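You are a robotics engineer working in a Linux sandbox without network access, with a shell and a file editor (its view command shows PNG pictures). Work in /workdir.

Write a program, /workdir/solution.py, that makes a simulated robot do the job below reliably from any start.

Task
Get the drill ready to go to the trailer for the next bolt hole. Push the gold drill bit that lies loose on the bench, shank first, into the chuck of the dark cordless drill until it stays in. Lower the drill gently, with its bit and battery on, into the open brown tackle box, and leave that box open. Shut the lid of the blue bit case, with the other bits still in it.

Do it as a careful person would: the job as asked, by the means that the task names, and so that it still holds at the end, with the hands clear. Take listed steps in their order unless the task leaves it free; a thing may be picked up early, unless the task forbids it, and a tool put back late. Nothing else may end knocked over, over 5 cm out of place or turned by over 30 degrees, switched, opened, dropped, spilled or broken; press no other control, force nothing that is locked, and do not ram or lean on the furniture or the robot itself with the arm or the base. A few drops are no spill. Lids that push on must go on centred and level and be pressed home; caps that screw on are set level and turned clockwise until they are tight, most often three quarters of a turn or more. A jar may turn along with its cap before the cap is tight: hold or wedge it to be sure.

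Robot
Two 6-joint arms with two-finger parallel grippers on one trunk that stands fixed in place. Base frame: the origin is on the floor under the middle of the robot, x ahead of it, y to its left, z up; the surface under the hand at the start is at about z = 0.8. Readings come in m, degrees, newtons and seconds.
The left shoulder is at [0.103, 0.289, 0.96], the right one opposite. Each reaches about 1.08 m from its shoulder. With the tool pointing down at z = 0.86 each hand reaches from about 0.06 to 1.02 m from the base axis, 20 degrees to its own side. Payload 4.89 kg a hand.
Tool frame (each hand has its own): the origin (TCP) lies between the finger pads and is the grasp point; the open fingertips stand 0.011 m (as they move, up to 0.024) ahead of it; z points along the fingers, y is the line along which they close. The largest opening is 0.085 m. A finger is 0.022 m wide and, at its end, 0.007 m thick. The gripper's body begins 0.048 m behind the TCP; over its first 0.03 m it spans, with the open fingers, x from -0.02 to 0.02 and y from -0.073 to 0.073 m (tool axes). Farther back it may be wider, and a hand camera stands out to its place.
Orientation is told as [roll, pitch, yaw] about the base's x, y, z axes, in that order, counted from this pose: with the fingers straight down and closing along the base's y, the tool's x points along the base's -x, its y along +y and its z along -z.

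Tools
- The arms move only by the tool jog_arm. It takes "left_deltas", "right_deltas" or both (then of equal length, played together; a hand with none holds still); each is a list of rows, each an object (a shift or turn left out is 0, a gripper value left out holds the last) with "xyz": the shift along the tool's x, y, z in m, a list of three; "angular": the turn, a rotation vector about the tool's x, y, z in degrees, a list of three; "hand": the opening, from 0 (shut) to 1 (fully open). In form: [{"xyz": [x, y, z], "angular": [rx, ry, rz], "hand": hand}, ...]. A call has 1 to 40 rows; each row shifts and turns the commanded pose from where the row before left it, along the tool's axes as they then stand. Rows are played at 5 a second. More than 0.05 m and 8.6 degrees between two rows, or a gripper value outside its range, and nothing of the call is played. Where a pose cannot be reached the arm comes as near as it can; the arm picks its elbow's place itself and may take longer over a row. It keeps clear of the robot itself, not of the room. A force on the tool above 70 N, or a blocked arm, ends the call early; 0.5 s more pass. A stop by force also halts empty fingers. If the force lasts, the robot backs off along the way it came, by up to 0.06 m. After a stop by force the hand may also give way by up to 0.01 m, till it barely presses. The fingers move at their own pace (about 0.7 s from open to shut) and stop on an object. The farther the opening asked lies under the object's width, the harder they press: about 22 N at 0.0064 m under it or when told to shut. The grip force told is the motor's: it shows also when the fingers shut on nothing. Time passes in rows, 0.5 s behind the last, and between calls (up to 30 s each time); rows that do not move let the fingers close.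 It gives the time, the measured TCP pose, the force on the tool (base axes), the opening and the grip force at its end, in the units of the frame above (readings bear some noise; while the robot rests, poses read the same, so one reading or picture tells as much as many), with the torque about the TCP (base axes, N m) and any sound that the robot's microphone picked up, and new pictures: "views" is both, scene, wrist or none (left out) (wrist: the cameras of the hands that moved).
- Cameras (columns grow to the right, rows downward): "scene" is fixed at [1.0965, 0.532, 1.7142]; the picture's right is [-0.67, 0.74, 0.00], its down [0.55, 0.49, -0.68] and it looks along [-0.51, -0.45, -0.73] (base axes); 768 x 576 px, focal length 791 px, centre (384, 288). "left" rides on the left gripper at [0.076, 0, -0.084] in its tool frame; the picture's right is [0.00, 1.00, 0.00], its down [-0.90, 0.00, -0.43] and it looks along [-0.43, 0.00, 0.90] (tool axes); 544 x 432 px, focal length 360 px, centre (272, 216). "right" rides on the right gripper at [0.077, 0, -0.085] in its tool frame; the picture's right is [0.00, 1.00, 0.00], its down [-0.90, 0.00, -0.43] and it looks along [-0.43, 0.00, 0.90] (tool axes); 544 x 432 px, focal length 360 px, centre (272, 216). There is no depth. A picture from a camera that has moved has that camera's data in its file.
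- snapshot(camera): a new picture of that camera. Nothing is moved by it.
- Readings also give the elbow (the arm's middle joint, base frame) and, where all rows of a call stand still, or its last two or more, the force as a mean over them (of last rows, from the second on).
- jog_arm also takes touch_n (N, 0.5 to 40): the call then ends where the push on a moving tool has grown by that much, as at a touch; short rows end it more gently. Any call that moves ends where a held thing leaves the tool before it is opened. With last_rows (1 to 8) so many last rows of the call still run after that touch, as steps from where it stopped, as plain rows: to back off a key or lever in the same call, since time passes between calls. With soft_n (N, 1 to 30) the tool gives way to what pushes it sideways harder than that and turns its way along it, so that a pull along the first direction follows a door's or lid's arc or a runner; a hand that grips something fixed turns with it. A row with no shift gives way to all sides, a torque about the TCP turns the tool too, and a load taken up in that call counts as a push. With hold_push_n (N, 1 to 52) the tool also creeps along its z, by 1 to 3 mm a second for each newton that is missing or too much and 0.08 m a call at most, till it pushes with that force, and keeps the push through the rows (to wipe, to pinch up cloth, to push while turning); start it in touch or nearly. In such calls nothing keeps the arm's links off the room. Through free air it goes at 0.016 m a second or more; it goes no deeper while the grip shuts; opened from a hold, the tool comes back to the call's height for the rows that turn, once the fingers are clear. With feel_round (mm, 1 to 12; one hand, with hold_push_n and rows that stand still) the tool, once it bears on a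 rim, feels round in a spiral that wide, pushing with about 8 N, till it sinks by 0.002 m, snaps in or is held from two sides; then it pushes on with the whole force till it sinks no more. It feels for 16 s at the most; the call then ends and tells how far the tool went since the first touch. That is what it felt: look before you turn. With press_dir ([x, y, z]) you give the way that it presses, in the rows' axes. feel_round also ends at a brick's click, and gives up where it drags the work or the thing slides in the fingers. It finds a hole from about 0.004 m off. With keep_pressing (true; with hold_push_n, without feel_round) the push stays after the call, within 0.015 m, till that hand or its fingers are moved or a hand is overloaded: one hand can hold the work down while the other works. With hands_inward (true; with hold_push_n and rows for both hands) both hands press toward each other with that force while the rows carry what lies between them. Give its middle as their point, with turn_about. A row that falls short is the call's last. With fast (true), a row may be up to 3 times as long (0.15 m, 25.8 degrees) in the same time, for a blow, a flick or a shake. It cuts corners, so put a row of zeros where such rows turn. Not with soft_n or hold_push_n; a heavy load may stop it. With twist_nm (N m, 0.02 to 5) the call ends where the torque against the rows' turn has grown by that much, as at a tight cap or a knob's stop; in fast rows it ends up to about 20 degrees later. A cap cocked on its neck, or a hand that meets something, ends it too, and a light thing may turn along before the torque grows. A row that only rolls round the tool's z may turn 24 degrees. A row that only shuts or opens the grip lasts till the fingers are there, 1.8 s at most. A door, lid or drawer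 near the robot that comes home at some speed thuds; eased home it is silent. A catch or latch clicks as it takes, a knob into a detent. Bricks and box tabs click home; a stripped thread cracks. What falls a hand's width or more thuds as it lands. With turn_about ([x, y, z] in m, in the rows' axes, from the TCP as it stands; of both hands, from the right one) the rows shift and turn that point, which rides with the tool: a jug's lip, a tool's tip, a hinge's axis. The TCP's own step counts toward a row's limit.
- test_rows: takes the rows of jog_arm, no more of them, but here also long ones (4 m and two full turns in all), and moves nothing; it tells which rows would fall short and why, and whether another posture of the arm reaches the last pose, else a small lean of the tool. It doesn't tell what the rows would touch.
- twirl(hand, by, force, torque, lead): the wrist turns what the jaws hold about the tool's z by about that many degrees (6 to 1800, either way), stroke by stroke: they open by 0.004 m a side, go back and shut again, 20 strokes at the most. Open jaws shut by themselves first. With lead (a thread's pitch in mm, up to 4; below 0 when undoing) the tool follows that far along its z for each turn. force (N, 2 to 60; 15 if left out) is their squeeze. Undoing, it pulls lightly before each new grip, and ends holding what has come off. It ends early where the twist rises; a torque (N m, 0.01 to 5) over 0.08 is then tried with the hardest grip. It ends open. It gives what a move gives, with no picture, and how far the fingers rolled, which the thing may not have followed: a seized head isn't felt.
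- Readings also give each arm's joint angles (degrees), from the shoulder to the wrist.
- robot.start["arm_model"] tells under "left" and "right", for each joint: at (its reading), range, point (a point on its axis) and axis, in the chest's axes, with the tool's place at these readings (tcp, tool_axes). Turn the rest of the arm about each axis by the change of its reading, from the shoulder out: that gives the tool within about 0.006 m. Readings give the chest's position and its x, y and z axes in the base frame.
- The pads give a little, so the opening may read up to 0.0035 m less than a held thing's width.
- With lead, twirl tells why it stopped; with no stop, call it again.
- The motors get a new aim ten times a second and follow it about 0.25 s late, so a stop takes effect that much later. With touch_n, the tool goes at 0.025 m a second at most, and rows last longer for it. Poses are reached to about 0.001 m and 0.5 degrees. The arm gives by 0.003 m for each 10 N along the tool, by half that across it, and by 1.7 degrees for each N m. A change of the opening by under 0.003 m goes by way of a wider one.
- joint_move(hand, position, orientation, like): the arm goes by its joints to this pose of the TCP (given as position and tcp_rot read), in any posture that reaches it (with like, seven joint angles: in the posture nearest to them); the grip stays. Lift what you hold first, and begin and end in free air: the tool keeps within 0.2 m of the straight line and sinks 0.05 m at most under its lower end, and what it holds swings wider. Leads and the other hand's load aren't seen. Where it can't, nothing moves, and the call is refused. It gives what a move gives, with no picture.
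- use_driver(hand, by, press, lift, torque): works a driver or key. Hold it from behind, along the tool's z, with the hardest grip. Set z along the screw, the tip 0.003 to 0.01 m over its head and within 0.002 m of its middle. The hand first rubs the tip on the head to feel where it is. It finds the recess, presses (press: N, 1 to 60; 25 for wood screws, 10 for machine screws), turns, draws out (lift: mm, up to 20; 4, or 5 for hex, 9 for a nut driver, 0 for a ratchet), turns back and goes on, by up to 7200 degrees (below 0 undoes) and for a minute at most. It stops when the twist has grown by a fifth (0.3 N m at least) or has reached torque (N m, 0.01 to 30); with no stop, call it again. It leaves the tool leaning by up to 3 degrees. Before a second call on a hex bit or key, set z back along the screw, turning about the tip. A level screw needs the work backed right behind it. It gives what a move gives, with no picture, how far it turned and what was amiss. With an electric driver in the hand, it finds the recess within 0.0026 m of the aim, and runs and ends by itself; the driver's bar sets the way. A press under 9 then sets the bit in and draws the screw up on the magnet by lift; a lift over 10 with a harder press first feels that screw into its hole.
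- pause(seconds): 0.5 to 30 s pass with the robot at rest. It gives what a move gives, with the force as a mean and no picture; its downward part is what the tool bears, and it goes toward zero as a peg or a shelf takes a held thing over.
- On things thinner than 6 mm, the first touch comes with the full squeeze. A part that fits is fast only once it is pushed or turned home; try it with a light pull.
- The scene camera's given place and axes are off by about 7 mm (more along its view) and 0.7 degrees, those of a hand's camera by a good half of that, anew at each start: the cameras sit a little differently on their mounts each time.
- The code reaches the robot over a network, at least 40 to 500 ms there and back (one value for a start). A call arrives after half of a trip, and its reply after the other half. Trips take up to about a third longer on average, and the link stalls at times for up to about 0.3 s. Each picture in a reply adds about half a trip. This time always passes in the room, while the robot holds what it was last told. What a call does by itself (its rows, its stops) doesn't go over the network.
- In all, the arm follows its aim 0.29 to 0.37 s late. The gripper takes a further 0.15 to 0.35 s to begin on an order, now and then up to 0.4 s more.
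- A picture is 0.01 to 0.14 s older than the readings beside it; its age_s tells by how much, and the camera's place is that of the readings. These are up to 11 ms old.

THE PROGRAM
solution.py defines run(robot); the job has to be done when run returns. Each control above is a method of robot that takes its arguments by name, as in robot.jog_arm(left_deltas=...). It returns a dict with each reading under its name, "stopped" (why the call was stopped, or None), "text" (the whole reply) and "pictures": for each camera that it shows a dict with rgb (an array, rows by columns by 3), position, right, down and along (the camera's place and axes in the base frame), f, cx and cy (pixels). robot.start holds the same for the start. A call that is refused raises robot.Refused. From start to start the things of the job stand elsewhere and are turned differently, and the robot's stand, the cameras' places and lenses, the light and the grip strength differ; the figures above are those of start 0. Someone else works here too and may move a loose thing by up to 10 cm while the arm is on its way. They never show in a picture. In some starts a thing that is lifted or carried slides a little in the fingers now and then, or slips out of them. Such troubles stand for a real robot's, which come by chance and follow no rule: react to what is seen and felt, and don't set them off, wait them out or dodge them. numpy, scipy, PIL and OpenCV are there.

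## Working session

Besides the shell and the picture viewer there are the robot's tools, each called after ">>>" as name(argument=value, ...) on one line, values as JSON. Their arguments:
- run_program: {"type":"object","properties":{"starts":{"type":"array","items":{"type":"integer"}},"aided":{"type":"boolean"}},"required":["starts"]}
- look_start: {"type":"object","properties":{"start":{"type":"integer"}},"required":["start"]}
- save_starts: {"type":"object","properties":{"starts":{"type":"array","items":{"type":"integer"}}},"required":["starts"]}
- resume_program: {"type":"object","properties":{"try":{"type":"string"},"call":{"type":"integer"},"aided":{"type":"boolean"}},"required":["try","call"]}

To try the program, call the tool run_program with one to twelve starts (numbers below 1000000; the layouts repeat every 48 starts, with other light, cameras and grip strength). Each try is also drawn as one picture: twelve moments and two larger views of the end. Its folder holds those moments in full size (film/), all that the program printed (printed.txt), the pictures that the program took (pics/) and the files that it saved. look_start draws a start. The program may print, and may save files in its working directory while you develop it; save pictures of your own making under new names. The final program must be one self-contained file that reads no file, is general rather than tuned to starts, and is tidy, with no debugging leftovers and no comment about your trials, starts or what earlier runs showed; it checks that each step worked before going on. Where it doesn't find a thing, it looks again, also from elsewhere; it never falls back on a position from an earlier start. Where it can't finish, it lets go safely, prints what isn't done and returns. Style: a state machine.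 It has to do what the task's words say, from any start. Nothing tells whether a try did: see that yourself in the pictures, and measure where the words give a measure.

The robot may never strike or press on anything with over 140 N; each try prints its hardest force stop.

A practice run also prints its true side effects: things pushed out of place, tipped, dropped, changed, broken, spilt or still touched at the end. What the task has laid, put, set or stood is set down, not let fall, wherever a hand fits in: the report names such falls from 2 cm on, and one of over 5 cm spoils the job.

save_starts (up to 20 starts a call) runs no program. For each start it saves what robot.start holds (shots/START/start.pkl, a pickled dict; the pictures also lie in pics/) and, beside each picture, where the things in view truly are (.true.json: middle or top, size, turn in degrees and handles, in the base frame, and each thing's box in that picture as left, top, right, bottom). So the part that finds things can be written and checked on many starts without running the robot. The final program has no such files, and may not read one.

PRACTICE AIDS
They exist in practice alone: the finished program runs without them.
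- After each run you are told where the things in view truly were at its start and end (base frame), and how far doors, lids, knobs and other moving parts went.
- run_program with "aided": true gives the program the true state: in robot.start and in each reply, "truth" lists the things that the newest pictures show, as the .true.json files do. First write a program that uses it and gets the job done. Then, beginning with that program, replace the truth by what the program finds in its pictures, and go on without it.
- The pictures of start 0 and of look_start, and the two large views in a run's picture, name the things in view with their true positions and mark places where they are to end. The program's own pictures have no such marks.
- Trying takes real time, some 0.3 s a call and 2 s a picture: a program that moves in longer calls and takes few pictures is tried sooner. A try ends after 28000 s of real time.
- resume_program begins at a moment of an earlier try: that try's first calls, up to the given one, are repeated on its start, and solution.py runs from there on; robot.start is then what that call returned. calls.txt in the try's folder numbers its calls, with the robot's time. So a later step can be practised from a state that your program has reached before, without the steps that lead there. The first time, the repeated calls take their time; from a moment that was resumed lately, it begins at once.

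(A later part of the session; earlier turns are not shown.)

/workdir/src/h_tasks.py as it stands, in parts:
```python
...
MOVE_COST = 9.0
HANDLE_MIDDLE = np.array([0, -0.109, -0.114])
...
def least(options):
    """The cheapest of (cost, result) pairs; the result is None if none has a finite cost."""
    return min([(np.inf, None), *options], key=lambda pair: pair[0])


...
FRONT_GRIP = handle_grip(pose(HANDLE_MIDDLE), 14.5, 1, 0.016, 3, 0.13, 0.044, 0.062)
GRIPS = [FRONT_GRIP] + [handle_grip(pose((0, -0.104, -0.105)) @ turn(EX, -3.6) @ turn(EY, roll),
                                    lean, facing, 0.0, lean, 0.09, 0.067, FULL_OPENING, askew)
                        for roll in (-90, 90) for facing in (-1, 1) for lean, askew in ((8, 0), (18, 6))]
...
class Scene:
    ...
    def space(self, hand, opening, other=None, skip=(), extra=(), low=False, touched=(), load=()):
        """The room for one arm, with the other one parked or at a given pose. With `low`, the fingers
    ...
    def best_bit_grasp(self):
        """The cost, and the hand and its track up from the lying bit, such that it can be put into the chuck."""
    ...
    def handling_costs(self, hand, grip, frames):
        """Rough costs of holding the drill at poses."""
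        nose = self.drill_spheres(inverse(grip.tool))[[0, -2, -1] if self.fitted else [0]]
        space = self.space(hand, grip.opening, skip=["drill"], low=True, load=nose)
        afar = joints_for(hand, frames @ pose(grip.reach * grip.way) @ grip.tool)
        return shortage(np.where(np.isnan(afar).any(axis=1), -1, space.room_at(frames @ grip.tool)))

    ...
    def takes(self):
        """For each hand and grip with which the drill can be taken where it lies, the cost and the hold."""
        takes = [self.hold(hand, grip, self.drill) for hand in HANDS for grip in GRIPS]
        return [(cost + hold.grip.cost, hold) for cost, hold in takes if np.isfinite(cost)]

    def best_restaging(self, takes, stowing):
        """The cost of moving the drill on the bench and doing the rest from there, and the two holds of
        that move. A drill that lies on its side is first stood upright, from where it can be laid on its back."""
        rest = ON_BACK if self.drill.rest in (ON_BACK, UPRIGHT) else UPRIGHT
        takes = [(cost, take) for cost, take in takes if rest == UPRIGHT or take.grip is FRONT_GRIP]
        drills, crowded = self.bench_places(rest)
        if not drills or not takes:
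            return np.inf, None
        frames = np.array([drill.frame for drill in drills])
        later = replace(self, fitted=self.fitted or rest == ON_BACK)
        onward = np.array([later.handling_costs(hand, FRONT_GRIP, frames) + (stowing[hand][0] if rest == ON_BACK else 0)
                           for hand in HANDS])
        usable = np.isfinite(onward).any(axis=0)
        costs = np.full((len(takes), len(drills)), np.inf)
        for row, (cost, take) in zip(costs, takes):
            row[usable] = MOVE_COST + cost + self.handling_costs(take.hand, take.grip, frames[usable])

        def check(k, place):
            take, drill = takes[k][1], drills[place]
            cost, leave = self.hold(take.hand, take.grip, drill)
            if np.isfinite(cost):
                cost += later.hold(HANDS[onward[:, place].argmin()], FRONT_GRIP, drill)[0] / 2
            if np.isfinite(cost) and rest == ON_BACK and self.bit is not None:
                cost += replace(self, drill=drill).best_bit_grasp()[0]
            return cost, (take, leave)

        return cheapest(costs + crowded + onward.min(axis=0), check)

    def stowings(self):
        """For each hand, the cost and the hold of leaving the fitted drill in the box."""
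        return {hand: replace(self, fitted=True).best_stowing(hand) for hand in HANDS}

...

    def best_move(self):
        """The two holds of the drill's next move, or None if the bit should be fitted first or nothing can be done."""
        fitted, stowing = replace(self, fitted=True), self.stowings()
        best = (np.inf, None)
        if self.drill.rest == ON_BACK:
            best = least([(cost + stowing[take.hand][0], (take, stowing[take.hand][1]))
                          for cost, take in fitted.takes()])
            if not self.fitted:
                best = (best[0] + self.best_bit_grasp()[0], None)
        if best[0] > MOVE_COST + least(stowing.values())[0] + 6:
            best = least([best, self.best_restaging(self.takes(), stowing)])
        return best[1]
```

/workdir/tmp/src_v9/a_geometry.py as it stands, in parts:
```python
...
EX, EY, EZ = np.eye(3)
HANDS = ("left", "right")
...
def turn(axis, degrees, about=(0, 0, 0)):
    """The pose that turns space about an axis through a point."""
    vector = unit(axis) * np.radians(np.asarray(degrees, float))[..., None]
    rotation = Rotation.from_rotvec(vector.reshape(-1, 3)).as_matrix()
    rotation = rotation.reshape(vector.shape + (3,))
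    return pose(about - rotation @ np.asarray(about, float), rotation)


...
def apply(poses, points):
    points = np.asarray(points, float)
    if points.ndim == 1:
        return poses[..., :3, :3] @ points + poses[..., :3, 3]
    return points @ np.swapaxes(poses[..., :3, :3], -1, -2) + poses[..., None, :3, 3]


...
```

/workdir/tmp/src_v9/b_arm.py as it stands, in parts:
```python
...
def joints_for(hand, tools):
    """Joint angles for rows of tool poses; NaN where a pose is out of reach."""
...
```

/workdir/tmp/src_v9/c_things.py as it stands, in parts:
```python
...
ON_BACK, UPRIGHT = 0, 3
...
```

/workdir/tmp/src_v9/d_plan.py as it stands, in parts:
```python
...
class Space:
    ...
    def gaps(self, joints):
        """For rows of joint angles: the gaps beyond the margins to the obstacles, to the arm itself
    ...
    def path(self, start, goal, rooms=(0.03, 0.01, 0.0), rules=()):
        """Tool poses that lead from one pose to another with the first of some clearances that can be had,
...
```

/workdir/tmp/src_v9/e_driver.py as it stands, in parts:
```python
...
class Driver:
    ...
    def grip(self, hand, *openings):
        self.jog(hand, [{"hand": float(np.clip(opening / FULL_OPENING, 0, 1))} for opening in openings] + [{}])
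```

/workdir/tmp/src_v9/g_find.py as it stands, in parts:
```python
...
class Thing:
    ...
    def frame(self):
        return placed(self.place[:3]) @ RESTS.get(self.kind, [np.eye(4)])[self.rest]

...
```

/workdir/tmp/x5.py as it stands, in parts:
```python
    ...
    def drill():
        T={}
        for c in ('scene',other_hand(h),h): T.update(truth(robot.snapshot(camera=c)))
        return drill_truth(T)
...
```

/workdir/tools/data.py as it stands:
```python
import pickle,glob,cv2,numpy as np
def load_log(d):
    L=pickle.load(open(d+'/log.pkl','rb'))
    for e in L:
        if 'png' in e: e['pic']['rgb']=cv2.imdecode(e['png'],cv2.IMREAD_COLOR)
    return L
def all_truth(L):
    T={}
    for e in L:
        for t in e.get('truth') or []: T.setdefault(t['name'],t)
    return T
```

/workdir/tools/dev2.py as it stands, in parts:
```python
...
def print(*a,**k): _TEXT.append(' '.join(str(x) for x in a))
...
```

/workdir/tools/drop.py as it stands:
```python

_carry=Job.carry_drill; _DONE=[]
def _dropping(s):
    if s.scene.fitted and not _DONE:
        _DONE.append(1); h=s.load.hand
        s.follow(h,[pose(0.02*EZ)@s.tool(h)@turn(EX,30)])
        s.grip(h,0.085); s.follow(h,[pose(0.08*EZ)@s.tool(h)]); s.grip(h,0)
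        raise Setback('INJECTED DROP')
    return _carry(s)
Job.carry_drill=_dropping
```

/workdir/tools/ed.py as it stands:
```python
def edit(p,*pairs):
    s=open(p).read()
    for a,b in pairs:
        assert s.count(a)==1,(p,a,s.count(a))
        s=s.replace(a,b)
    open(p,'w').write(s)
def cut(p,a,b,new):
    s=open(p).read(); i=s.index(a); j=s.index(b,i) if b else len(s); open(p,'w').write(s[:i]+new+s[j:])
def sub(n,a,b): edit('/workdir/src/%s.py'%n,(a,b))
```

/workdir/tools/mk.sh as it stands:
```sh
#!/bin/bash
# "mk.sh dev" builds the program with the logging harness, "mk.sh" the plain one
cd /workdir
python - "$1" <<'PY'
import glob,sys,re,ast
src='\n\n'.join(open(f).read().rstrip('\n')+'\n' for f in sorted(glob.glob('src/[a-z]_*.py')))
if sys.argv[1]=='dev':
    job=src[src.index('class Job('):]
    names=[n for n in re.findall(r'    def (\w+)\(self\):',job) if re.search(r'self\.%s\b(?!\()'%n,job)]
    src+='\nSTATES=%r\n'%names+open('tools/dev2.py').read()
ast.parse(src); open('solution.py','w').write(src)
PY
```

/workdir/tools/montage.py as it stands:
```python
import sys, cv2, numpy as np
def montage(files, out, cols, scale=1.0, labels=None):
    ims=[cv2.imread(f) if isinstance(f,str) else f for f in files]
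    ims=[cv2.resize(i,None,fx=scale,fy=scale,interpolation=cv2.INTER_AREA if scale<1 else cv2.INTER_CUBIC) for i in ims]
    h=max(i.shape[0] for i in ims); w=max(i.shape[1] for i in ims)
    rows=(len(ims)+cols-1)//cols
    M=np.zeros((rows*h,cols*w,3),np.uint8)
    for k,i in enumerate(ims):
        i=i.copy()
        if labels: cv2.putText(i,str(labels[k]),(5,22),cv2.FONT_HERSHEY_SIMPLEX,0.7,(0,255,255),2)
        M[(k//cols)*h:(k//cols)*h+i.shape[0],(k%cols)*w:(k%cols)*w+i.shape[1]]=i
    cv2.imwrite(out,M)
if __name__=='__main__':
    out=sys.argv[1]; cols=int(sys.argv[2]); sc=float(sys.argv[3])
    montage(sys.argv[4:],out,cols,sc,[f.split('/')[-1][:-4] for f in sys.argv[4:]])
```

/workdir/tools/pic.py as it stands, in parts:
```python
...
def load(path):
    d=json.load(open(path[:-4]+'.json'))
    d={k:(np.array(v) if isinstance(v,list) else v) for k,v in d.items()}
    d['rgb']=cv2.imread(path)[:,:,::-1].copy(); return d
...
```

>>> run_program(starts=[581467,536471,304135], aided=true)

```text
start 581467: the program ran to its end; ended at 1212 s after 575 calls; force stops 0; side effects: none; picture: runs/059_start581467/film.png
truly, at the start (base frame, m): drill chuck middle [0.544, 0.128, 0.948], turned to -0.0 degrees (shut 0.0, open 360.0); black cordless drill middle [0.51, 0.131, 0.86], turned -94.0 degrees; tackle box top [0.823, 0.02, 0.804], turned 142.0 degrees; blue bit case lid middle [0.702, 0.387, 0.888], turned to 112.0 degrees (shut 0.0, open 112.0); tackle box lid middle [0.711, 0.108, 1.136], turned to 98.0 degrees (shut 0.0, open 98.0); brown tackle box middle [0.819, 0.023, 0.895], turned 142.0 degrees; drill clutch ring middle [0.556, 0.127, 0.913], turned to 0.0 degrees (shut 0.0, open 120.0); drill trigger middle [0.51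, 0.131, 0.886], slid to -0.0 (shut 0.0, open 0.008); drill speed switch middle [0.601, 0.124, 0.891], slid to 0.0 (shut 0.0, open 0.01); drill direction switch middle [0.534, 0.124, 0.873], slid to 0.005 (shut -0.005, open 0.005); large drill bit middle [0.47, 0.025, 0.805], turned -135.0 degrees
truly, at the end (base frame, m): drill chuck middle [0.458, 0.131, 1.005], turned to -0.2 degrees (shut 0.0, open 360.0); black cordless drill middle [0.463, 0.204, 0.944], turned -4.0 degrees; tackle box top [0.823, 0.02, 0.804], turned 142.0 degrees; blue bit case lid middle [0.702, 0.387, 0.888], turned to 112.0 degrees (shut 0.0, open 112.0); drill speed switch middle [0.463, 0.203, 1.041], slid to 0.0 (shut 0.0, open 0.01)
truly, parts that move: drill chuck turns from 0 (shut) to 360 (open) degrees: -0 at the start, -0.3 to -0 on the way, -0.2 at the end; blue bit case lid turns from 0 (shut) to 112 (open) degrees: 112 at the start, 112 to 112 on the way, 112 at the end; tackle box lid turns from 0 (shut) to 98 (open) degrees: 98 at the start, 98 to 98 on the way, 98 at the end; drill clutch ring turns from 0 (shut) to 120 (open) degrees: 0 at the start, 0 to 0 on the way, 0 at the end; drill trigger slides from 0 (shut) to 8 (open) mm: -0 at the start, -0 to -0 on the way, -0 at the end; drill speed switch slides from 0 (shut) to 10 (open) mm: 0 at the start, 0 to 0 on the way, 0 at the end; drill direction switch slides from -5 (shut) to 5 (open) mm: 5 at the start, 5 to 5 on the way, 5 at the end; blue bit case latch slides from 0 (shut) to 22 (open) mm: 0.1 at the start, 0.1 to 0.1 on the way, 0.1 at the end
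no way to go on was found / Setback: no way to go on was found / Setback: no way to go on was found / Setback: no way to go on was found / Setback: no way to go on was found / Setback: no way to go on was found / Setback: no way to go on was found / Setback: no way to go on was found / Setback: no way to go on was found / Setback: no way to go on was found / Not done: lower the drill into the box; shut the bit case. / calls 575 setbacks 14 t 1212

start 536471: the program ran to its end; ended at 981 s after 453 calls; force stops 0; side effects: none; picture: runs/059_start536471/film.png
truly, at the start (base frame, m): drill chuck middle [0.65, 0.099, 0.948], turned to -0.0 degrees (shut 0.0, open 360.0); black cordless drill middle [0.668, 0.07, 0.86], turned 31.0 degrees; tackle box top [0.972, -0.08, 0.804], turned -37.0 degrees; blue bit case lid middle [0.737, 0.352, 0.888], turned to 112.0 degrees (shut 0.0, open 112.0); drill clutch ring middle [0.644, 0.109, 0.913], turned to 0.0 degrees (shut 0.0, open 120.0); large drill bit middle [0.505, -0.01, 0.805], turned -135.0 degrees; drill trigger middle [0.667, 0.07, 0.886], slid to -0.0 (shut 0.0, open 0.008); drill speed switch middle [0.62, 0.148, 0.891], slid to 0.0 (shut 0.0, open 0.01); drill direction switch middle [0.659, 0.093, 0.873], slid to 0.005 (shut -0.005, open 0.005); drill battery middle [0.733, -0.039, 0.864], turned 31.0 degrees
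truly, at the end (base frame, m): drill chuck middle [0.968, 0.002, 0.952], turned to 0.9 degrees (shut 0.0, open 360.0); black cordless drill middle [0.965, -0.032, 0.864], turned -5.0 degrees; blue bit case lid middle [0.815, 0.274, 0.826], turned to -0.0 degrees (shut 0.0, open 112.0)
truly, parts that move: drill chuck turns from 0 (shut) to 360 (open) degrees: -0 at the start, -0.1 to 2 on the way, 0.9 at the end; blue bit case lid turns from 0 (shut) to 112 (open) degrees: 112 at the start, -0 to 112 on the way, -0 at the end; drill clutch ring turns from 0 (shut) to 120 (open) degrees: 0 at the start, 0 to 0 on the way, 0 at the end; drill trigger slides from 0 (shut) to 8 (open) mm: -0 at the start, -0 to -0 on the way, -0 at the end; drill speed switch slides from 0 (shut) to 10 (open) mm: 0 at the start, 0 to 0 on the way, 0 at the end; drill direction switch slides from -5 (shut) to 5 (open) mm: 5 at the start, 4.9 to 5 on the way, 5 at the end; blue bit case latch slides from 0 (shut) to 22 (open) mm: 0 at the start, 0 to 0 on the way, -0 at the end; tackle box lid turns from 0 (shut) to 98 (open) degrees: 98 at the start, 98 to 98 on the way, 98 at the end
Setback: INJECTED DROP / The job is done. / calls 453 setbacks 1 t 981

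start 304135: the program ran to its end; ended at 1146 s after 542 calls; force stops 0; side effects: none; picture: runs/059_start304135/film.png
truly, at the start (base frame, m): drill chuck middle [0.594, 0.055, 0.948], turned to -0.0 degrees (shut 0.0, open 360.0); black cordless drill middle [0.582, 0.023, 0.86], turned -20.0 degrees; tackle box top [0.746, -0.261, 0.804], turned 54.0 degrees; blue bit case lid middle [0.702, 0.246, 0.888], turned to 112.0 degrees (shut 0.0, open 112.0); drill clutch ring middle [0.598, 0.066, 0.913], turned to 0.0 degrees (shut 0.0, open 120.0); drill speed switch middle [0.613, 0.109, 0.891], slid to 0.0 (shut 0.0, open 0.01); tackle box lid middle [0.829, -0.145, 1.136], turned to 98.0 degrees (shut 0.0, open 98.0); drill battery middle [0.539, -0.096, 0.864], turned -20.0 degrees; drill trigger middle [0.582, 0.024, 0.886], slid to -0.0 (shut 0.0, open 0.008); drill direction switch middle [0.595, 0.044, 0.873], slid to 0.005 (shut -0.005, open 0.005); brown tackle box middle [0.748, -0.258, 0.895], turned 54.0 degrees; large drill bit middle [0.47, -0.116, 0.805], turned -135.0 degrees; thickest drill bit middle [0.736, 0.132, 0.809], turned -135.0 degrees; thick drill bit middle [0.759, 0.148, 0.808], turned -135.0 degrees; blue bit case middle [0.776, 0.172, 0.811], turned -135.0 degrees; medium drill bit middle [0.785, 0.163, 0.807], turned -135.0 degrees
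truly, at the end (base frame, m): drill chuck middle [0.82, -0.256, 0.952], turned to 0.1 degrees (shut 0.0, open 360.0); black cordless drill middle [0.785, -0.255, 0.864], turned -90.0 degrees; blue bit case lid middle [0.78, 0.168, 0.826], turned to -0.0 degrees (shut 0.0, open 112.0)
truly, parts that move: drill chuck turns from 0 (shut) to 360 (open) degrees: -0 at the start, -0.3 to 0.1 on the way, 0.1 at the end; blue bit case lid turns from 0 (shut) to 112 (open) degrees: 112 at the start, -0 to 112 on the way, -0 at the end; drill clutch ring turns from 0 (shut) to 120 (open) degrees: 0 at the start, 0 to 0 on the way, 0 at the end; drill speed switch slides from 0 (shut) to 10 (open) mm: 0 at the start, 0 to 0 on the way, 0 at the end; tackle box lid turns from 0 (shut) to 98 (open) degrees: 98 at the start, 98 to 98 on the way, 98 at the end; drill trigger slides from 0 (shut) to 8 (open) mm: -0 at the start, -0 to -0 on the way, -0 at the end; drill direction switch slides from -5 (shut) to 5 (open) mm: 5 at the start, 4.9 to 5 on the way, 5 at the end; blue bit case latch slides from 0 (shut) to 22 (open) mm: 0 at the start, 0 to 0 on the way, 0 at the end
Setback: INJECTED DROP / The job is done. / calls 542 setbacks 1 t 1146
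```

```bash
cd /workdir; grep -v '^      #' runs/059_start581467/log.txt | cut -c1-230 | sed -n 18,80p
```

```text
[86] t=195 try_bit
      box [-2.13  1.71] -0.1 | case [-1.01  0.53] lid 112.7/112.0 | drill0 [ 1.   0.8 -0.3] [ 0.3 -0.4 -0.2] | sup 0.66 0.75 0.98 0.84 cpu 0
[94] t=212 survey
      box [-1.91  0.88] 0.0 | case [-1.22  0.47] lid 112.7/112.0 | drill0 [ 1.2  1.1 -0.4] [ 0.3 -0.3 -0.2] | sup 0.66 0.75 0.98 0.84 cpu 4
[125] t=277 decide
      box [-1.91  0.88] 0.0 | case [-1.22  0.47] lid 112.7/112.0 | drill0 [ 1.2  1.1 -0.4] [ 0.3 -0.3 -0.2] | sup 0.66 0.75 0.98 0.84 cpu 2
[125] t=277 take_drill
      box [-1.91  0.88] 0.0 | case [-1.22  0.47] lid 112.7/112.0 | drill0 [ 1.3  2.9 -1. ] [ 0.4  0.4 -0.1] | sup 0.66 0.75 0.98 0.85 cpu 2
   [145] heard: thud
Setback: INJECTED DROP
[147] t=330 recover
      box [-1.91  0.88] 0.0 | case [-1.22  0.47] lid 112.7/112.0 | drill0 [ 146.2  -35.5 -142.5] [  7.9  86.8 -26.5] | sup 0.66 0.75 0.98 0.85 cpu 0
[148] t=332 survey
      box [-2.5   1.04] 0.1 | case [-1.32  0.52] lid 112.5/112.0 | drill1 [0.  0.5 0.6] [ 0.5 -0.   0.1] | sup 0.66 0.75 0.98 0.80 cpu 15
[179] t=404 decide
      box [-2.5   1.04] 0.1 | case [-1.32  0.52] lid 112.5/112.0 | drill1 [0.  0.5 0.6] [ 0.5 -0.   0.1] | sup 0.66 0.75 0.98 0.80 cpu 4
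[180] t=411 take_drill
      box [-2.5   1.04] 0.1 | case [-1.32  0.52] lid 112.5/112.0 | drill1 [30.8 -1.6 -3.2] [ -0.9   3.9 -12.7] | sup 0.66 0.75 0.98 0.45 cpu 2
[197] t=452 carry_drill
      box [-2.5   1.04] 0.1 | case [-1.32  0.52] lid 112.5/112.0 | drill1 [ 52.    6.8 -17.3] [ -5.9  13.4 -11.1] | sup 0.66 0.75 0.98 0.45 cpu 2
[205] t=475 set_drill_down
   [207] stop: stopped in row 10 (left hand): the force on the tool changed by as much as was asked; the commanded pose now l
        touch_n 5 f [  0.1  -0.7 -13.6] tq [ 0.38 -0.17 -0.02] w 0.0663 g 27.3 q [ 4.  43.1  0.  78.2 39.2 76.5 -2.4]
      box [-2.5   1.04] 0.1 | case [-1.32  0.52] lid 112.5/112.0 | drill3 [ 5.  -0.   5.8] [ 0.   8.6 -0. ] | sup 0.66 0.75 0.98 0.00 cpu 0
[219] t=508 survey
      box [-2.86  1.8 ] -0.2 | case [-1.23  0.33] lid 112.5/112.0 | drill3 [ 0.1 -0.  -0. ] [-0.  -0.1 -0. ] | sup 0.66 0.75 0.98 0.87 cpu 6
[247] t=564 decide
Setback: no way to go on was found
[249] t=569 recover
      box [-2.86  1.8 ] -0.2 | case [-1.23  0.33] lid 112.5/112.0 | drill3 [ 0.1 -0.  -0. ] [-0.  -0.1 -0. ] | sup 0.66 0.75 0.98 0.87 cpu 0
[249] t=569 survey
      box [-2.67  2.15] -0.3 | case [-1.22  0.37] lid 112.5/112.0 | drill3 [ 0.1 -0.  -0.2] [-0.  -0.1 -0. ] | sup 0.66 0.75 0.98 0.87 cpu 3
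[273] t=614 decide
Setback: no way to go on was found
[274] t=617 recover
      box [-2.67  2.15] -0.3 | case [-1.22  0.37] lid 112.5/112.0 | drill3 [ 0.1 -0.  -0.2] [-0.  -0.1 -0. ] | sup 0.66 0.75 0.98 0.87 cpu 0
[274] t=617 survey
      box [-2.64  2.33] -0.3 | case [-1.39  0.42] lid 112.5/112.0 | drill3 [-0.   0.  -0.2] [-0.  -0.1 -0. ] | sup 0.66 0.75 0.98 0.87 cpu 3
[298] t=662 decide
Setback: no way to go on was found
[300] t=667 recover
      box [-2.64  2.33] -0.3 | case [-1.39  0.42] lid 112.5/112.0 | drill3 [-0.   0.  -0.2] [-0.  -0.1 -0. ] | sup 0.66 0.75 0.98 0.87 cpu 0
[300] t=667 survey
      box [-2.39  2.38] -0.4 | case [-1.41  0.32] lid 112.5/112.0 | drill3 [-0.   0.  -0.1] [-0.  -0.1 -0. ] | sup 0.66 0.75 0.98 0.87 cpu 3
[324] t=712 decide
Setback: no way to go on was found
[324] t=712 recover
      box [-2.39  2.38] -0.4 | case [-1.41  0.32] lid 112.5/112.0 | drill3 [-0.   0.  -0.1] [-0.  -0.1 -0. ] | sup 0.66 0.75 0.98 0.87 cpu 0
[324] t=712 survey
      box [-2.49  2.36] -0.4 | case [-1.32  0.24] lid 112.5/112.0 | drill3 [ 0.  -0.  -0.1] [-0.  -0.1 -0. ] | sup 0.66 0.75 0.98 0.87 cpu 3
[348] t=758 decide
Setback: no way to go on was found
[349] t=761 recover
      box [-2.49  2.36] -0.4 | case [-1.32  0.24] lid 112.5/112.0 | drill3 [ 0.  -0.  -0.1] [-0.  -0.1 -0. ] | sup 0.66 0.75 0.98 0.87 cpu 0
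[349] t=761 survey
      box [-2.41  2.36] -0.4 | case [-1.25  0.27] lid 112.5/112.0 | drill3 [ 0.1 -0.  -0. ] [-0.  -0.1 -0. ] | sup 0.66 0.75 0.98 0.87 cpu 6
[373] t=806 decide
Setback: no way to go on was found
[375] t=814 recover
      box [-2.41  2.36] -0.4 | case [-1.25  0.27] lid 112.5/112.0 | drill3 [ 0.1 -0.  -0. ] [-0.  -0.1 -0. ] | sup 0.66 0.75 0.98 0.87 cpu 0
[375] t=814 survey
      box [-2.45  2.31] -0.4 | case [-1.36  0.25] lid 112.6/112.0 | drill3 [-0.   0.  -0.1] [-0.  -0.1 -0. ] | sup 0.66 0.75 0.98 0.87 cpu 7
[399] t=860 decide
```

View /workdir/runs/059_start581467/film.png

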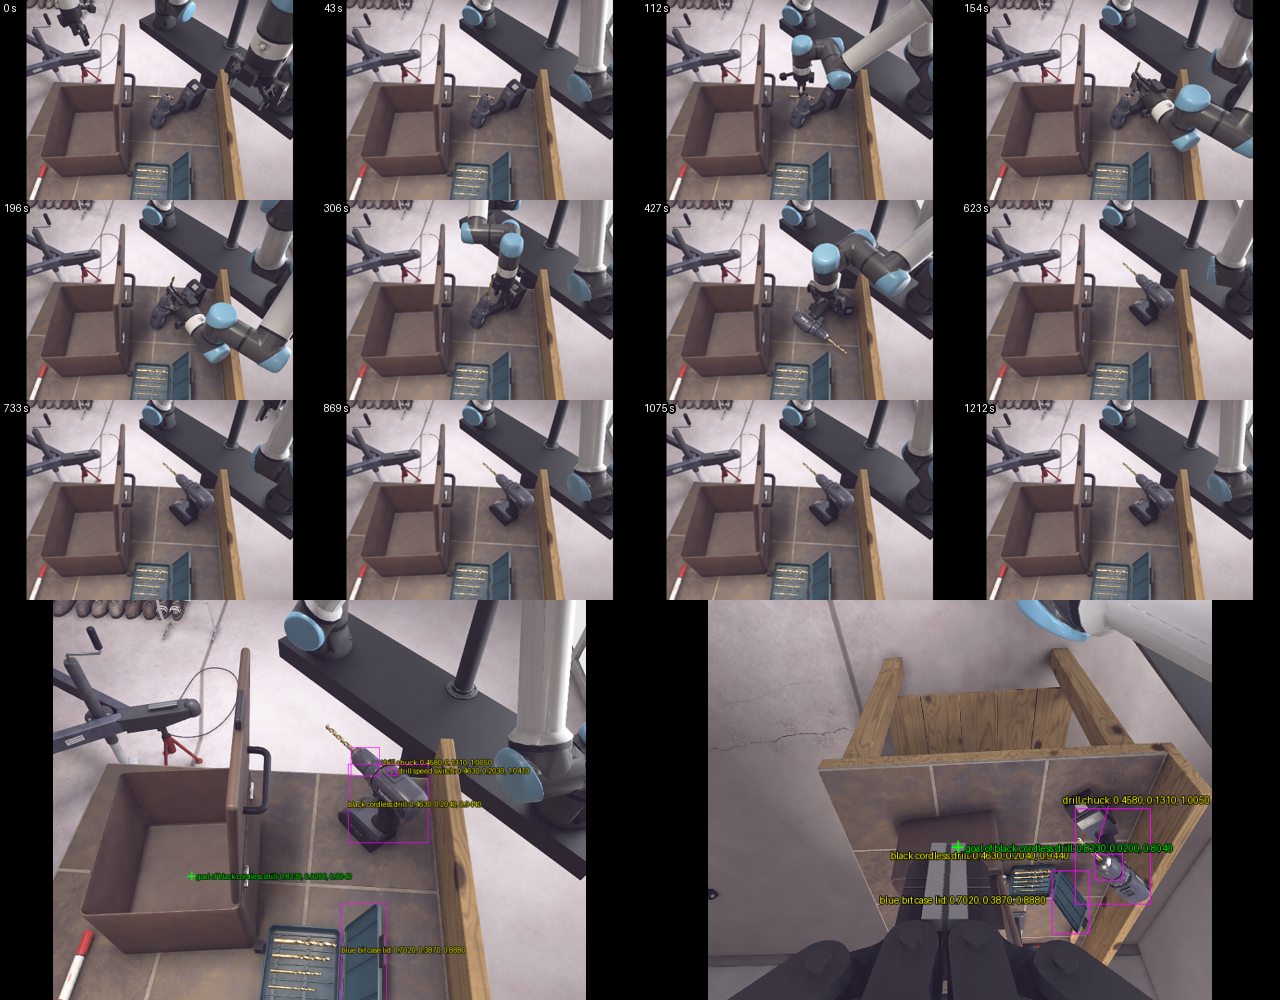

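```bash
cd /workdir; cat tools/vt.py | head -60; cat tmp/p21.py | head -40
```

```text
exec(open('/workdir/tools/off.py').read())
from data import *
from montage import montage
np.set_printoptions(precision=2,suppress=True,linewidth=160)
def true_world(T):
    W={}
    B=T.get('tackle box')
    if B: W['box']=placed([*B['top'][:2],B['yaw']])
    L=T['blue bit case lid']; W['case']=placed([*L['pivot'][:2],np.degrees(np.arctan2(L['axis'][0],-L['axis'][1]))]); W['lid']=L['now']
    W['bench']=np.array([L['pivot'][0]-0.7262+0.241,L['pivot'][1]-0.2922+0.087,45])
    c=T['drill chuck']; a=unit(c['axis']); m=np.array(c['pivot']); D=T['black cordless drill']
    if a[2]>0.5: W['drill']=placed([m[0],m[1],np.degrees(np.arctan2(a[0],-a[1]))])@DRILL_RESTS[0]
    else:
        y=m-np.array(D['centre']); y=unit(y-a*(y@a)); side=np.sign(np.cross(y,a)[2]); R=DRILL_RESTS[1 if side>0 else 2]; W['drill']=placed([m[0],m[1],np.degrees(np.arctan2(a[1],a[0])-np.arctan2(R[1,2],R[0,2]))])@R
    if 'large drill bit' in T: b=T['large drill bit']; W['bit']=(np.array(b['centre']),b['yaw'])
    return W
exec(''.join(open(f).read() for f in sorted(glob.glob('/workdir/src/[f-h]_*.py'))))
def views_of(L):
    cams={h:Camera() for h in HANDS}; V=[]
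    for e in L:
        c=e['camera']
        if c=='scene': continue
        o=HANDS[c=='left']; v=View(cams[c],e['pic'],e['opening'][c],arm_hulls(o,e['tools'][o],e['opening'][o])); v.hand=c; v.e=e; V.append(v)
    return V,cams
def true_things(W):
    yaw=lambda F:np.degrees(np.arctan2(F[1,0],F[0,0])); P=lambda F:(F[0,3],F[1,3],yaw(F))
    r=0 if W['drill'][2,2]>0.5 else 1 if W['drill'][2,0]>0 else 2
    T={'wood':Thing('wood',tuple(W['bench'])),'case':Thing('case',P(W['case'])+(W['lid'],)),'drill':Thing('drill',P(W['drill']@inverse(DRILL_RESTS[r])),r)}
    if 'box' in W: T['box']=Thing('box',P(W['box']))
    return T
def bare_of(v,T):
    cover=v.mask([h for t in T.values() for h in t.hulls]+[corners(T['wood'].blocks[2])])|v.hidden
    return v.mask([apply(T['wood'].frame,BENCH_TOP)])&(1-cv2.dilate(cover,np.ones((9,9),np.uint8)))
def calibrated(d,bench=True):
    L=load_log(d); W=true_world(all_truth(L)); V,cams=views_of(L); C=Calibration(cams.values())
    for v in V[:2]: C.add_fingers(v)
    C.solve()
    for h in HANDS: cams[h].cast=colour_cast([v for v in V if v.hand==h][:4])
    if bench:
        for v in V[:8]: C.add_bench(v,bare_of(v,true_things(W)))
        C.solve()
    return V,W,C
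def plane(v,F,xr,yr,res,step=0.02,gain=1.6):
    from pic import grid
    xs=np.arange(xr[0],xr[1],res); ys=np.arange(yr[1],yr[0],-res); X,Y=np.meshgrid(xs,ys)
    uv=v.project(apply(F,np.stack([X,Y,0*X],-1).reshape(-1,3))).reshape(*X.shape,2).astype(np.float32)
    return grid(np.clip(cv2.remap(v.rgb[:,:,::-1].copy(),uv,None,cv2.INTER_CUBIC)*gain,0,255).astype(np.uint8),xr,yr,res,step)

def true_hulls(W):
    return {'box':[apply(W['box'],h) for h in BOX_HULLS],'case':[apply(W['case'],h) for h in case_hulls(W['lid'])],'drill':[apply(W['drill'],h) for h in DRILL_HULLS],'board':[apply(placed(W['bench']),h) for h in BOARD_HULLS]}
def overlay(v,hulls,S=2,centre=None,size=300):
    im=cv2.resize(v.rgb[:,:,::-1],None,fx=S,fy=S,interpolation=cv2.INTER_CUBIC); im=np.clip(im*1.3,0,255).astype(np.uint8)
    for h in hulls:
        uv=v.project(h)
        if abs(uv).max()<5000: cv2.polylines(im,[cv2.convexHull(np.round(((uv+0.5)*S-0.5)*8).astype(np.int32))],True,(0,255,0),1,cv2.LINE_AA,3)
    if centre is not None:
        c=v.project(centre)*S; im=cv2.getRectSubPix(im,(size,size),(float(c[0]),float(c[1])))
    return im
CL=['other','bench','box','case','drill','board']
def labels(v,W):
exec(open('/workdir/tools/vt.py').read())
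exec(open('/workdir/src/i_lookout.py').read())
import time,pickle
OUT=pickle.load(open('/workdir/tmp/stowings.pkl','rb'))
class F(Lookout):
    def __init__(s): pass
    def tool(s,h): return s.T[h]
for s,(S,take,leave) in OUT.items():
    sp=S.space(take.hand,take.grip.width,skip=['drill'],load=S.drill_spheres(inverse(take.grip.tool)))
    f=F(); f.T={take.hand:take.loaded[-1]}; f.scene=S; f.load=Load(take.hand,'drill',inverse(take.grip.tool))
    t=time.process_time(); q=f.route(sp,leave.loaded[-1]); t=time.process_time()-t
    tilt=np.degrees(np.arccos(-q[:,2,2])); ln=np.linalg.norm(np.diff(q[:,:3,3],axis=0),axis=1).sum()
    print('%d len %.2f tilt %.0f z %.2f room %.0f cpu %.0f'%(s,ln,tilt.max(),q[:,2,3].max(),1000*np.percentile(sp.room_at(q),25),t),end=' | ',flush=True)
```

```bash
cd /workdir; cat > tools/st.py <<'EOF'
import pickle,glob,sys,time
exec(''.join(open(f).read() for f in sorted(glob.glob('/workdir/src/[a-z]_*.py'))))
np.set_printoptions(precision=3,suppress=True,linewidth=180)
def unplain(o):
    if isinstance(o,tuple) and len(o)==2 and isinstance(o[0],str) and o[0] in ('Thing','Scene','Load','Hold','Grip'):
        c=globals()[o[0]]; return c(**{k:unplain(v) for k,v in o[1].items() if k in c.__dataclass_fields__})
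    return o
def states(run):
    return [(e['n'],e['name'],{k:unplain(v) for k,v in pickle.loads(e['state']).items()}) for e in pickle.load(open(run+'/log.pkl','rb')) if e['kind']=='state']
EOF
cat > tmp/p24.py <<'EOF'
exec(open('/workdir/tools/st.py').read())
ST=states('runs/059_start581467')
for n,name,d in ST:
    if n in (219,247) :
        S=replace(d['scene'],mishaps=()); print(n,name,S.drill.place,S.drill.rest,S.fitted,len(d['scene'].mishaps))
        for h in HANDS:
            for k,g in enumerate(GRIPS):
                c,hold=S.hold(h,g,S.drill)
                if k==0 or np.isfinite(c): print('  ',h,k,'%.1f'%c,len(hold.empty),len(hold.loaded),'rough %.1f'%S.handling_costs(h,g,S.drill.frame[None])[0])
        st=S.stowings(); print({h:v[0] for h,v in st.items()})
        print(S.best_restaging(S.takes(),st)[0])
EOF
python tmp/p24.py
```

```text
219 survey (np.float64(0.4605846747980312), np.float64(0.09585966911336717), np.float64(4.615707513920247)) 3 True 1
   left 0 inf 1 1 rough inf
   left 5 0.7 10 7 rough 0.5
   left 6 0.7 10 7 rough 0.0
   right 0 1.4 14 7 rough 1.2
{'left': inf, 'right': np.float64(2.4825567273923985)}
14.875173571569647
247 decide (np.float64(0.4560809976071733), np.float64(0.10200696534642688), np.float64(-4.068357091426172)) 3 True 1
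   left 0 inf 1 1 rough inf
   right 0 inf 1 1 rough inf
{'left': inf, 'right': np.float64(2.4404639272520177)}
inf
```

```bash
cd /workdir; cat src/b_arm.py; cat > tmp/p25.py <<'EOF'
exec(open('/workdir/tools/st.py').read())
ST=states('runs/059_start581467')
d=[d for n,name,d in ST if n==247][0]
S=replace(d['scene'],mishaps=())
piv=apply(S.drill.frame,HANDLE_MIDDLE)
for h,g in (('right',FRONT_GRIP),('left',GRIPS[5])):
  sp=S.space(h,g.opening,skip=['drill'],low=True)
  for a in range(-12,25,4):
    F=turn(EZ,a,piv)@S.drill.frame; q=joints_for(h,(F@g.tool)[None]); G=sp.gaps(q)[0]
    print(h,a,q[0].round(0),'%.3f'%G.min(),G.argmin(),len(G),'%.1f'%S.handling_costs(h,g,F[None])[0])
EOF
python tmp/p25.py
```

```text
# ======================================================================================
# The arms: kinematics, and the spheres that stand for their links and hands.
# ======================================================================================

SHOULDER = {"left": np.array([0.06, 0.42, 0.96]), "right": np.array([0.06, -0.42, 0.96])}
INWARD = {"left": -1.0, "right": 1.0}
UPPER_ARM, FOREARM, WRIST_ASIDE, WRIST_AHEAD, WRIST_TO_TCP = 0.425, 0.392, 0.134, 0.1, 0.2421
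# The joints' ranges; the wrist's swing toward its own forearm ends sooner than the other way.
JOINT_LOW = {"left": np.array([-160, -88, 10, -60, 35, -172.0]),
             "right": np.array([-160, -88, 10, -60, 14, -172.0])}
JOINT_HIGH = {"left": np.array([160, 108, 156, 220, 166, 172.0]),
              "right": np.array([160, 108, 156, 220, 145, 172.0])}
TOOL_DOWN = np.diag([-1.0, 1.0, -1.0])
FULL_OPENING = 0.085
PAD_HALF_WIDTH = 0.011
CAMERA_MOUNT = aimed((0.0769, 0, -0.08465), (-0.4297, 0, 0.9030), EY)
ARM_MARGIN, HAND_MARGIN = 0.008, 0.003
# For each link: the two points of `forward` that it joins, its radius and its number of spheres.
LINKS = ((0, 1, 0.056, 8), (1, 2, 0.062, 4), (3, 4, 0.041, 14), (5, 6, 0.043, 6),
         (7, 8, 0.043, 4), (9, 10, 0.042, 5))
LINK_RADII = np.concatenate([np.full(count, radius) for _, _, radius, count in LINKS])


def fingertip(opening):
    """How far the fingertips stand ahead of the TCP at an opening."""
    return 0.0244 - 0.0134 * (opening / FULL_OPENING) ** 2.6


def forward(hand, joints):
    """The tool's poses and the middles of the link spheres for rows of joint angles."""
    heading, lift, elbow, pitch, swing, roll = np.radians(joints).T[..., None]
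    out = np.cos(heading) * EX + np.sin(heading) * EY
    left = np.cross(EZ, out)
    inward = INWARD[hand] * left
    upper = SHOULDER[hand] + UPPER_ARM * (np.sin(lift) * out + np.cos(lift) * EZ)
    fore = upper + FOREARM * (np.sin(lift + elbow) * out + np.cos(lift + elbow) * EZ)
    dip = lift + elbow - pitch
    ahead = np.cos(dip) * out - np.sin(dip) * EZ
    bend = fore + WRIST_ASIDE * inward
    wrist = bend + WRIST_AHEAD * ahead
    z = np.sin(swing) * np.cross(left, ahead) + np.cos(swing) * left
    x = -np.cos(roll) * ahead - np.sin(roll) * np.cross(ahead, z)
    ends = (SHOULDER[hand] + 0.138 * inward, upper + 0.138 * inward, upper, upper + 0.007 * inward,
            fore + 0.007 * inward, fore - 0.015 * inward, bend, bend - 0.015 * ahead, wrist,
            wrist - 0.02 * z, wrist + 0.085 * z)
    links = [np.linspace(ends[a], ends[b], count, axis=1) for a, b, _, count in LINKS]
    return aimed(wrist + WRIST_TO_TCP * z, z, x), np.concatenate(links, axis=1)


def wrist_reach(joints):
    """How far out the wrist stands; where this is small, the arm cannot follow the tool sideways."""
    lift, elbow, pitch = np.radians(joints).T[1:4]
    return UPPER_ARM * np.sin(lift) + FOREARM * np.sin(lift + elbow) + WRIST_AHEAD * np.cos(lift + elbow - pitch)


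def joints_for(hand, tools):
    """Joint angles for rows of tool poses; NaN where a pose is out of reach."""
    x, z = tools[:, :3, 0], tools[:, :3, 2]
    wrist = tools[:, :3, 3] - WRIST_TO_TCP * z - SHOULDER[hand]
    with np.errstate(invalid="ignore"):
        reach = np.sqrt(wrist[:, 0] ** 2 + wrist[:, 1] ** 2 - WRIST_ASIDE ** 2)
        heading = np.arctan2(wrist[:, 1], wrist[:, 0]) - np.arctan2(INWARD[hand] * WRIST_ASIDE, reach)
        out = np.cos(heading)[:, None] * EX + np.sin(heading)[:, None] * EY
        dip = np.arctan2(-np.sum(z * out, 1), -z[:, 2])
        swing = np.arccos(np.sum(z * np.cross(EZ, out), 1))
        far, high = reach - WRIST_AHEAD * np.cos(dip), wrist[:, 2] + WRIST_AHEAD * np.sin(dip)
        elbow = np.arccos((far ** 2 + high ** 2 - UPPER_ARM ** 2 - FOREARM ** 2)
                          / (2 * UPPER_ARM * FOREARM))
    lift = np.arctan2(far, high) - np.arctan2(FOREARM * np.sin(elbow), UPPER_ARM + FOREARM * np.cos(elbow))
    ahead = np.cos(dip)[:, None] * out - np.sin(dip)[:, None] * EZ
    roll = np.arctan2(-np.sum(x * np.cross(ahead, z), 1), -np.sum(x * ahead, 1))
    return np.degrees(np.column_stack([heading, lift, elbow, lift + elbow - dip, swing, roll]))


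def hand_spheres(opening):
    """The gripper and its camera as spheres in the tool frame, margins included."""
    tip, half = fingertip(opening), opening / 2
    body = [beads((0, 0, -0.160), (0, 0, -0.128), 0.040, 2),
            beads((0, -0.020, -0.068), (0, 0.020, -0.068), 0.020, 3),
            beads((0, -0.028, -0.094), (0, 0.028, -0.094), 0.020, 3),
            beads((0.026, 0, -0.112), (0.054, 0, -0.116), 0.013, 2),
            [(0.084, 0, -0.098, 0.021)]]
    fingers = []
    for side in (-1, 1):
        body.append(beads((-0.043, side * 0.009, -0.091), (-0.043, side * 0.009, -0.109), 0.013, 2))
        body.append(beads((0, side * (half + 0.020), tip - 0.053),
                          (0, side * (0.050 + 0.2 * half), -0.061 - 0.5 * half), 0.017, 3))
        for x in (-0.007, 0, 0.007):
            fingers.append([(x, side * (half + 0.004), tip - 0.004, 0.004)])
        for x in (-0.0055, 0.0055):
            fingers.append(beads((x, side * (half + 0.0065), tip - 0.012),
                                 (x, side * (half + 0.008), tip - 0.036), 0.0065, 3))
    return np.vstack([np.vstack(body) + (0, 0, 0, HAND_MARGIN), *fingers])


right -12 [ 35.  50. 108. 230.  52.  12.] -1.000 0 1 inf
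right -8 [ 33.  51. 107. 228.  47.  14.] -1.000 0 1 inf
right -4 [ 32.  51. 106. 225.  42.  17.] -1.000 0 1 inf
right 0 [ 31.  51. 105. 222.  37.  20.] -1.000 0 1 inf
right 4 [ 30.  51. 104. 218.  33.  24.] 0.004 22 27 5.0
right 8 [ 29.  51. 103. 212.  29.  28.] 0.011 21 26 1.1
right 12 [ 28.  51. 102. 206.  25.  34.] 0.016 23 27 0.7
right 16 [ 28.  50. 101. 198.  21.  41.] 0.011 24 28 1.1
right 20 [ 27.  49. 100. 187.  18.  51.] 0.007 27 31 2.5
right 24 [ 27.  48.  99. 173.  16.  63.] 0.003 25 29 5.3
left -12 [-12.  50.  70.  39.  87.  -4.] -0.028 2 33 inf
left -8 [-11.  50.  71.  39.  90.  -4.] -0.021 2 32 inf
left -4 [-10.  49.  72.  39.  92.  -3.] -0.013 2 32 inf
left 0 [-8. 49. 73. 40. 95. -3.] -0.004 2 32 inf
left 4 [-7. 48. 74. 40. 97. -3.] 0.006 2 32 2.7
left 8 [ -5.  48.  75.  41. 100.  -2.] 0.018 2 32 0.6
left 12 [ -4.  47.  76.  42. 102.  -2.] 0.016 9 32 0.7
left 16 [ -2.  46.  78.  42. 105.  -2.] 0.013 9 32 0.9
left 20 [ -1.  45.  79.  43. 107.  -1.] 0.014 9 29 0.9
left 24 [  0.  45.  81.  44. 110.  -1.] 0.004 9 28 5.0
```

```bash
cd /workdir; grep -n "class Thing" -A32 src/g_find.py; grep -n "def turn(" -A10 src/a_geometry.py; cat tmp/p15.py
```

```text
10:class Thing:
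11-    """A thing on the bench. `place` is (x, y, yaw), and for the case also its lid's angle;
12-    `rest` tells how it lies; `support` is the share of its outline that was seen."""
13-
14-    kind: str
15-    place: tuple
16-    rest: int = 0
17-    support: float = 0.0
18-
19-    @property
20-    def frame(self):
21-        return placed(self.place[:3]) @ RESTS.get(self.kind, [np.eye(4)])[self.rest]
22-
23-    @property
24-    def hulls(self):
25-        own = case_hulls(self.place[3]) if self.kind == "case" else HULLS[self.kind]
26-        frame = self.frame
27-        return [apply(frame, hull) for hull in own]
28-
29-    @property
30-    def blocks(self):
31-        return moved(case_blocks(self.place[3]) if self.kind == "case" else BLOCKS[self.kind], self.frame)
32-
33-
34-RESTS = {"drill": DRILL_RESTS, "bit": BIT_RESTS}
35-HULLS = {"wood": BOARD_HULLS, "box": BOX_HULLS, "drill": DRILL_HULLS, "bit": [BIT_HULL]}
36-BLOCKS = {"wood": BENCH_BLOCKS, "box": BOX_BLOCKS, "drill": DRILL_BLOCKS + [DRILL_HANDLE], "bit": [BIT_BLOCK]}
37-FORMS = {"wood": [Thing("wood", (0, 0, 0))], "box": [Thing("box", (0, 0, 0))],
38-         "case": [Thing("case", (0, 0, 0, angle)) for angle in (112, 60, 0)],
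39-         "drill": [Thing("drill", (0, 0, 0), rest) for rest in range(len(DRILL_RESTS))]}
40-
41-
42-def depth_in(hulls, points):
47:def turn(axis, degrees, about=(0, 0, 0)):
48-    """The pose that turns space about an axis through a point."""
49-    vector = unit(axis) * np.radians(np.asarray(degrees, float))[..., None]
50-    rotation = Rotation.from_rotvec(vector.reshape(-1, 3)).as_matrix()
51-    rotation = rotation.reshape(vector.shape + (3,))
52-    return pose(about - rotation @ np.asarray(about, float), rotation)
53-
54-
55-def aimed(position, z, x):
56-    """The pose at a position whose z is given and whose x comes nearest to the given x."""
57-    z = unit(z)
exec(open('/workdir/tools/vt.py').read())
exec(open('/workdir/src/i_lookout.py').read())
import time
class F(Lookout):
    def __init__(s): pass
    def tool(s,h): return s.T[h]
for s in ([int(a) for a in sys.argv[1:]] or range(48)):
    L=layout(s)
    if L is None: continue
    th,bit=L; c=apply(bit,0.058*EZ); S=Scene(bit=Thing('bit',(c[0],c[1],135.)),**th); out=[]
    for k in range(7):
        m=S.best_move()
        if m:
            take,leave=m; inside=S.in_box(leave.drill.frame)
            sp=S.space(take.hand,take.grip.width,skip=['drill'],load=S.drill_spheres(inverse(take.grip.tool)))
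            f=F(); f.T={take.hand:take.loaded[-1]}; f.scene=S; f.load=Load(take.hand,'drill',inverse(take.grip.tool))
            p=sp.path(take.loaded[-1],leave.loaded[-1]); t=time.process_time(); q=f.route(sp,leave.loaded[-1]); t=time.process_time()-t
            ld=S.drill_spheres(inverse(take.grip.tool)); ob=S.box.blocks+S.case.blocks+S.wood.blocks
            low=lambda p:1000*sphere_gaps(apply(pose(-0.03*EZ)@p,ld[:,:3]),ld[:,3],ob).min()
            if inside or low(p)<5 or t>2: out.append('%s n %d>%d low %.0f>%.0f room %.0f>%.0f %.0fs'%('BOX' if inside else 'b',len(p),len(q),low(p),low(q),1000*np.median(sp.room_at(p)),1000*np.median(sp.room_at(q)),t))
            S=replace(S,drill=leave.drill)
            if inside: break
        elif not S.fitted and S.drill.rest==0: S=replace(S,bit=None,fitted=True)
        else: out.append('STUCK'); break
    print(s,' | '.join(out),flush=True)
```

```bash
cd /workdir; cat > tmp/edit11.py <<'EOF'
import sys; sys.path.insert(0,'tools')
from ed import *
sub('h_tasks','''        usable = np.isfinite(onward).any(axis=0)
''','''        for twist in (-10, 10) * (rest == UPRIGHT):  # the handle may roll in the fingers on the way there
            askew = frames @ turn(EY, twist, HANDLE_MIDDLE)
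            crowded += np.min([later.handling_costs(hand, FRONT_GRIP, askew) for hand in HANDS], axis=0).clip(0, 8) / 2
        usable = np.isfinite(onward).any(axis=0)
''')
cut('/workdir/src/h_tasks.py','    def best_move(self):',None,'''    def best_square_move(self, stowing):
        """The cost of the rest of the drill's moves and the two holds of the next; None if the bit comes first."""
        best = (np.inf, None)
        if self.drill.rest == ON_BACK:
            best = least([(cost + stowing[take.hand][0], (take, stowing[take.hand][1]))
                          for cost, take in replace(self, fitted=True).takes()])
            if not self.fitted:
                best = (best[0] + self.best_bit_grasp()[0], None)
        if best[0] > MOVE_COST + least(stowing.values())[0] + 6:
            best = least([best, self.best_restaging(self.takes(), stowing)])
        return best

    def best_move(self):
        """The two holds of the drill's next move, or None if the bit should be fitted first or nothing can be done.
        A drill that cannot be taken squarely is taken a little askew, and turns as the fingers shut."""
        stowing, (x, y, yaw) = self.stowings(), self.drill.place
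        for twist in (0, 7, -7, 14, -14):
            spot = apply(turn(EZ, twist, apply(self.drill.frame, HANDLE_MIDDLE)), (x, y, 0))[:2]
            cost, move = replace(self, drill=replace(self.drill, place=(*spot, yaw + twist))).best_square_move(stowing)
            if np.isfinite(cost):
                return move
        return None
''')
EOF
python tmp/edit11.py; awk 'length>125' src/*.py
cat > tmp/p26.py <<'EOF'
exec(open('/workdir/tools/st.py').read())
ST=states('runs/059_start581467')
for n,name,d in ST:
    if name=='decide' and n in (179,247):
        S=d['scene']; t=time.process_time(); m=S.best_move()
        print(n,np.array(S.drill.place),m[0].hand,GRIPS.index(m[0].grip) if m[0].grip is FRONT_GRIP else m[0].grip.cost,np.array(m[0].drill.place),np.array(m[1].drill.place),m[1].drill.rest,time.process_time()-t)
        D=m[1].drill
        if D.rest==UPRIGHT:
            print([min(S.handling_costs(h,FRONT_GRIP,(D.frame@turn(EY,a,HANDLE_MIDDLE))[None])[0] for h in HANDS).round(1) for a in range(-20,21,5)])
EOF
python tmp/p26.py
```

```text
179 [  0.546   0.273 -81.979] left 0 [  0.546   0.273 -81.979] [0.461 0.096 4.616] 3 3.031232584
[np.float64(inf), np.float64(inf), np.float64(inf), np.float64(7.5), np.float64(1.2), np.float64(0.9), np.float64(1.4), np.float64(5.1), np.float64(7.1)]
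247 [ 0.456  0.102 -4.068] right 0 [0.47  0.102 2.932] [  0.532   0.146 -15.384] 0 3.0076945880000006
```

```bash
cd /workdir; tools/mk.sh dev; cat tools/drop.py >> solution.py; sed -n '/^def layout/,/^def /p' tools/vt.py
```

```text
def layout(s):
    T=pickle.load(open('/workdir/tmp/layouts.pkl','rb'))[s]
    if 'tackle box' not in T: return None
    W=true_world(T); th=true_things(W); c=apply(placed(W['bench']),(0.068,-0.255,0.8045)) if 'bit' not in W else W['bit'][0]*(1,1,0)+0.8045*EZ
    d=unit((-1,1,0)); return th,aimed(c-0.058*d,d,EZ)
```

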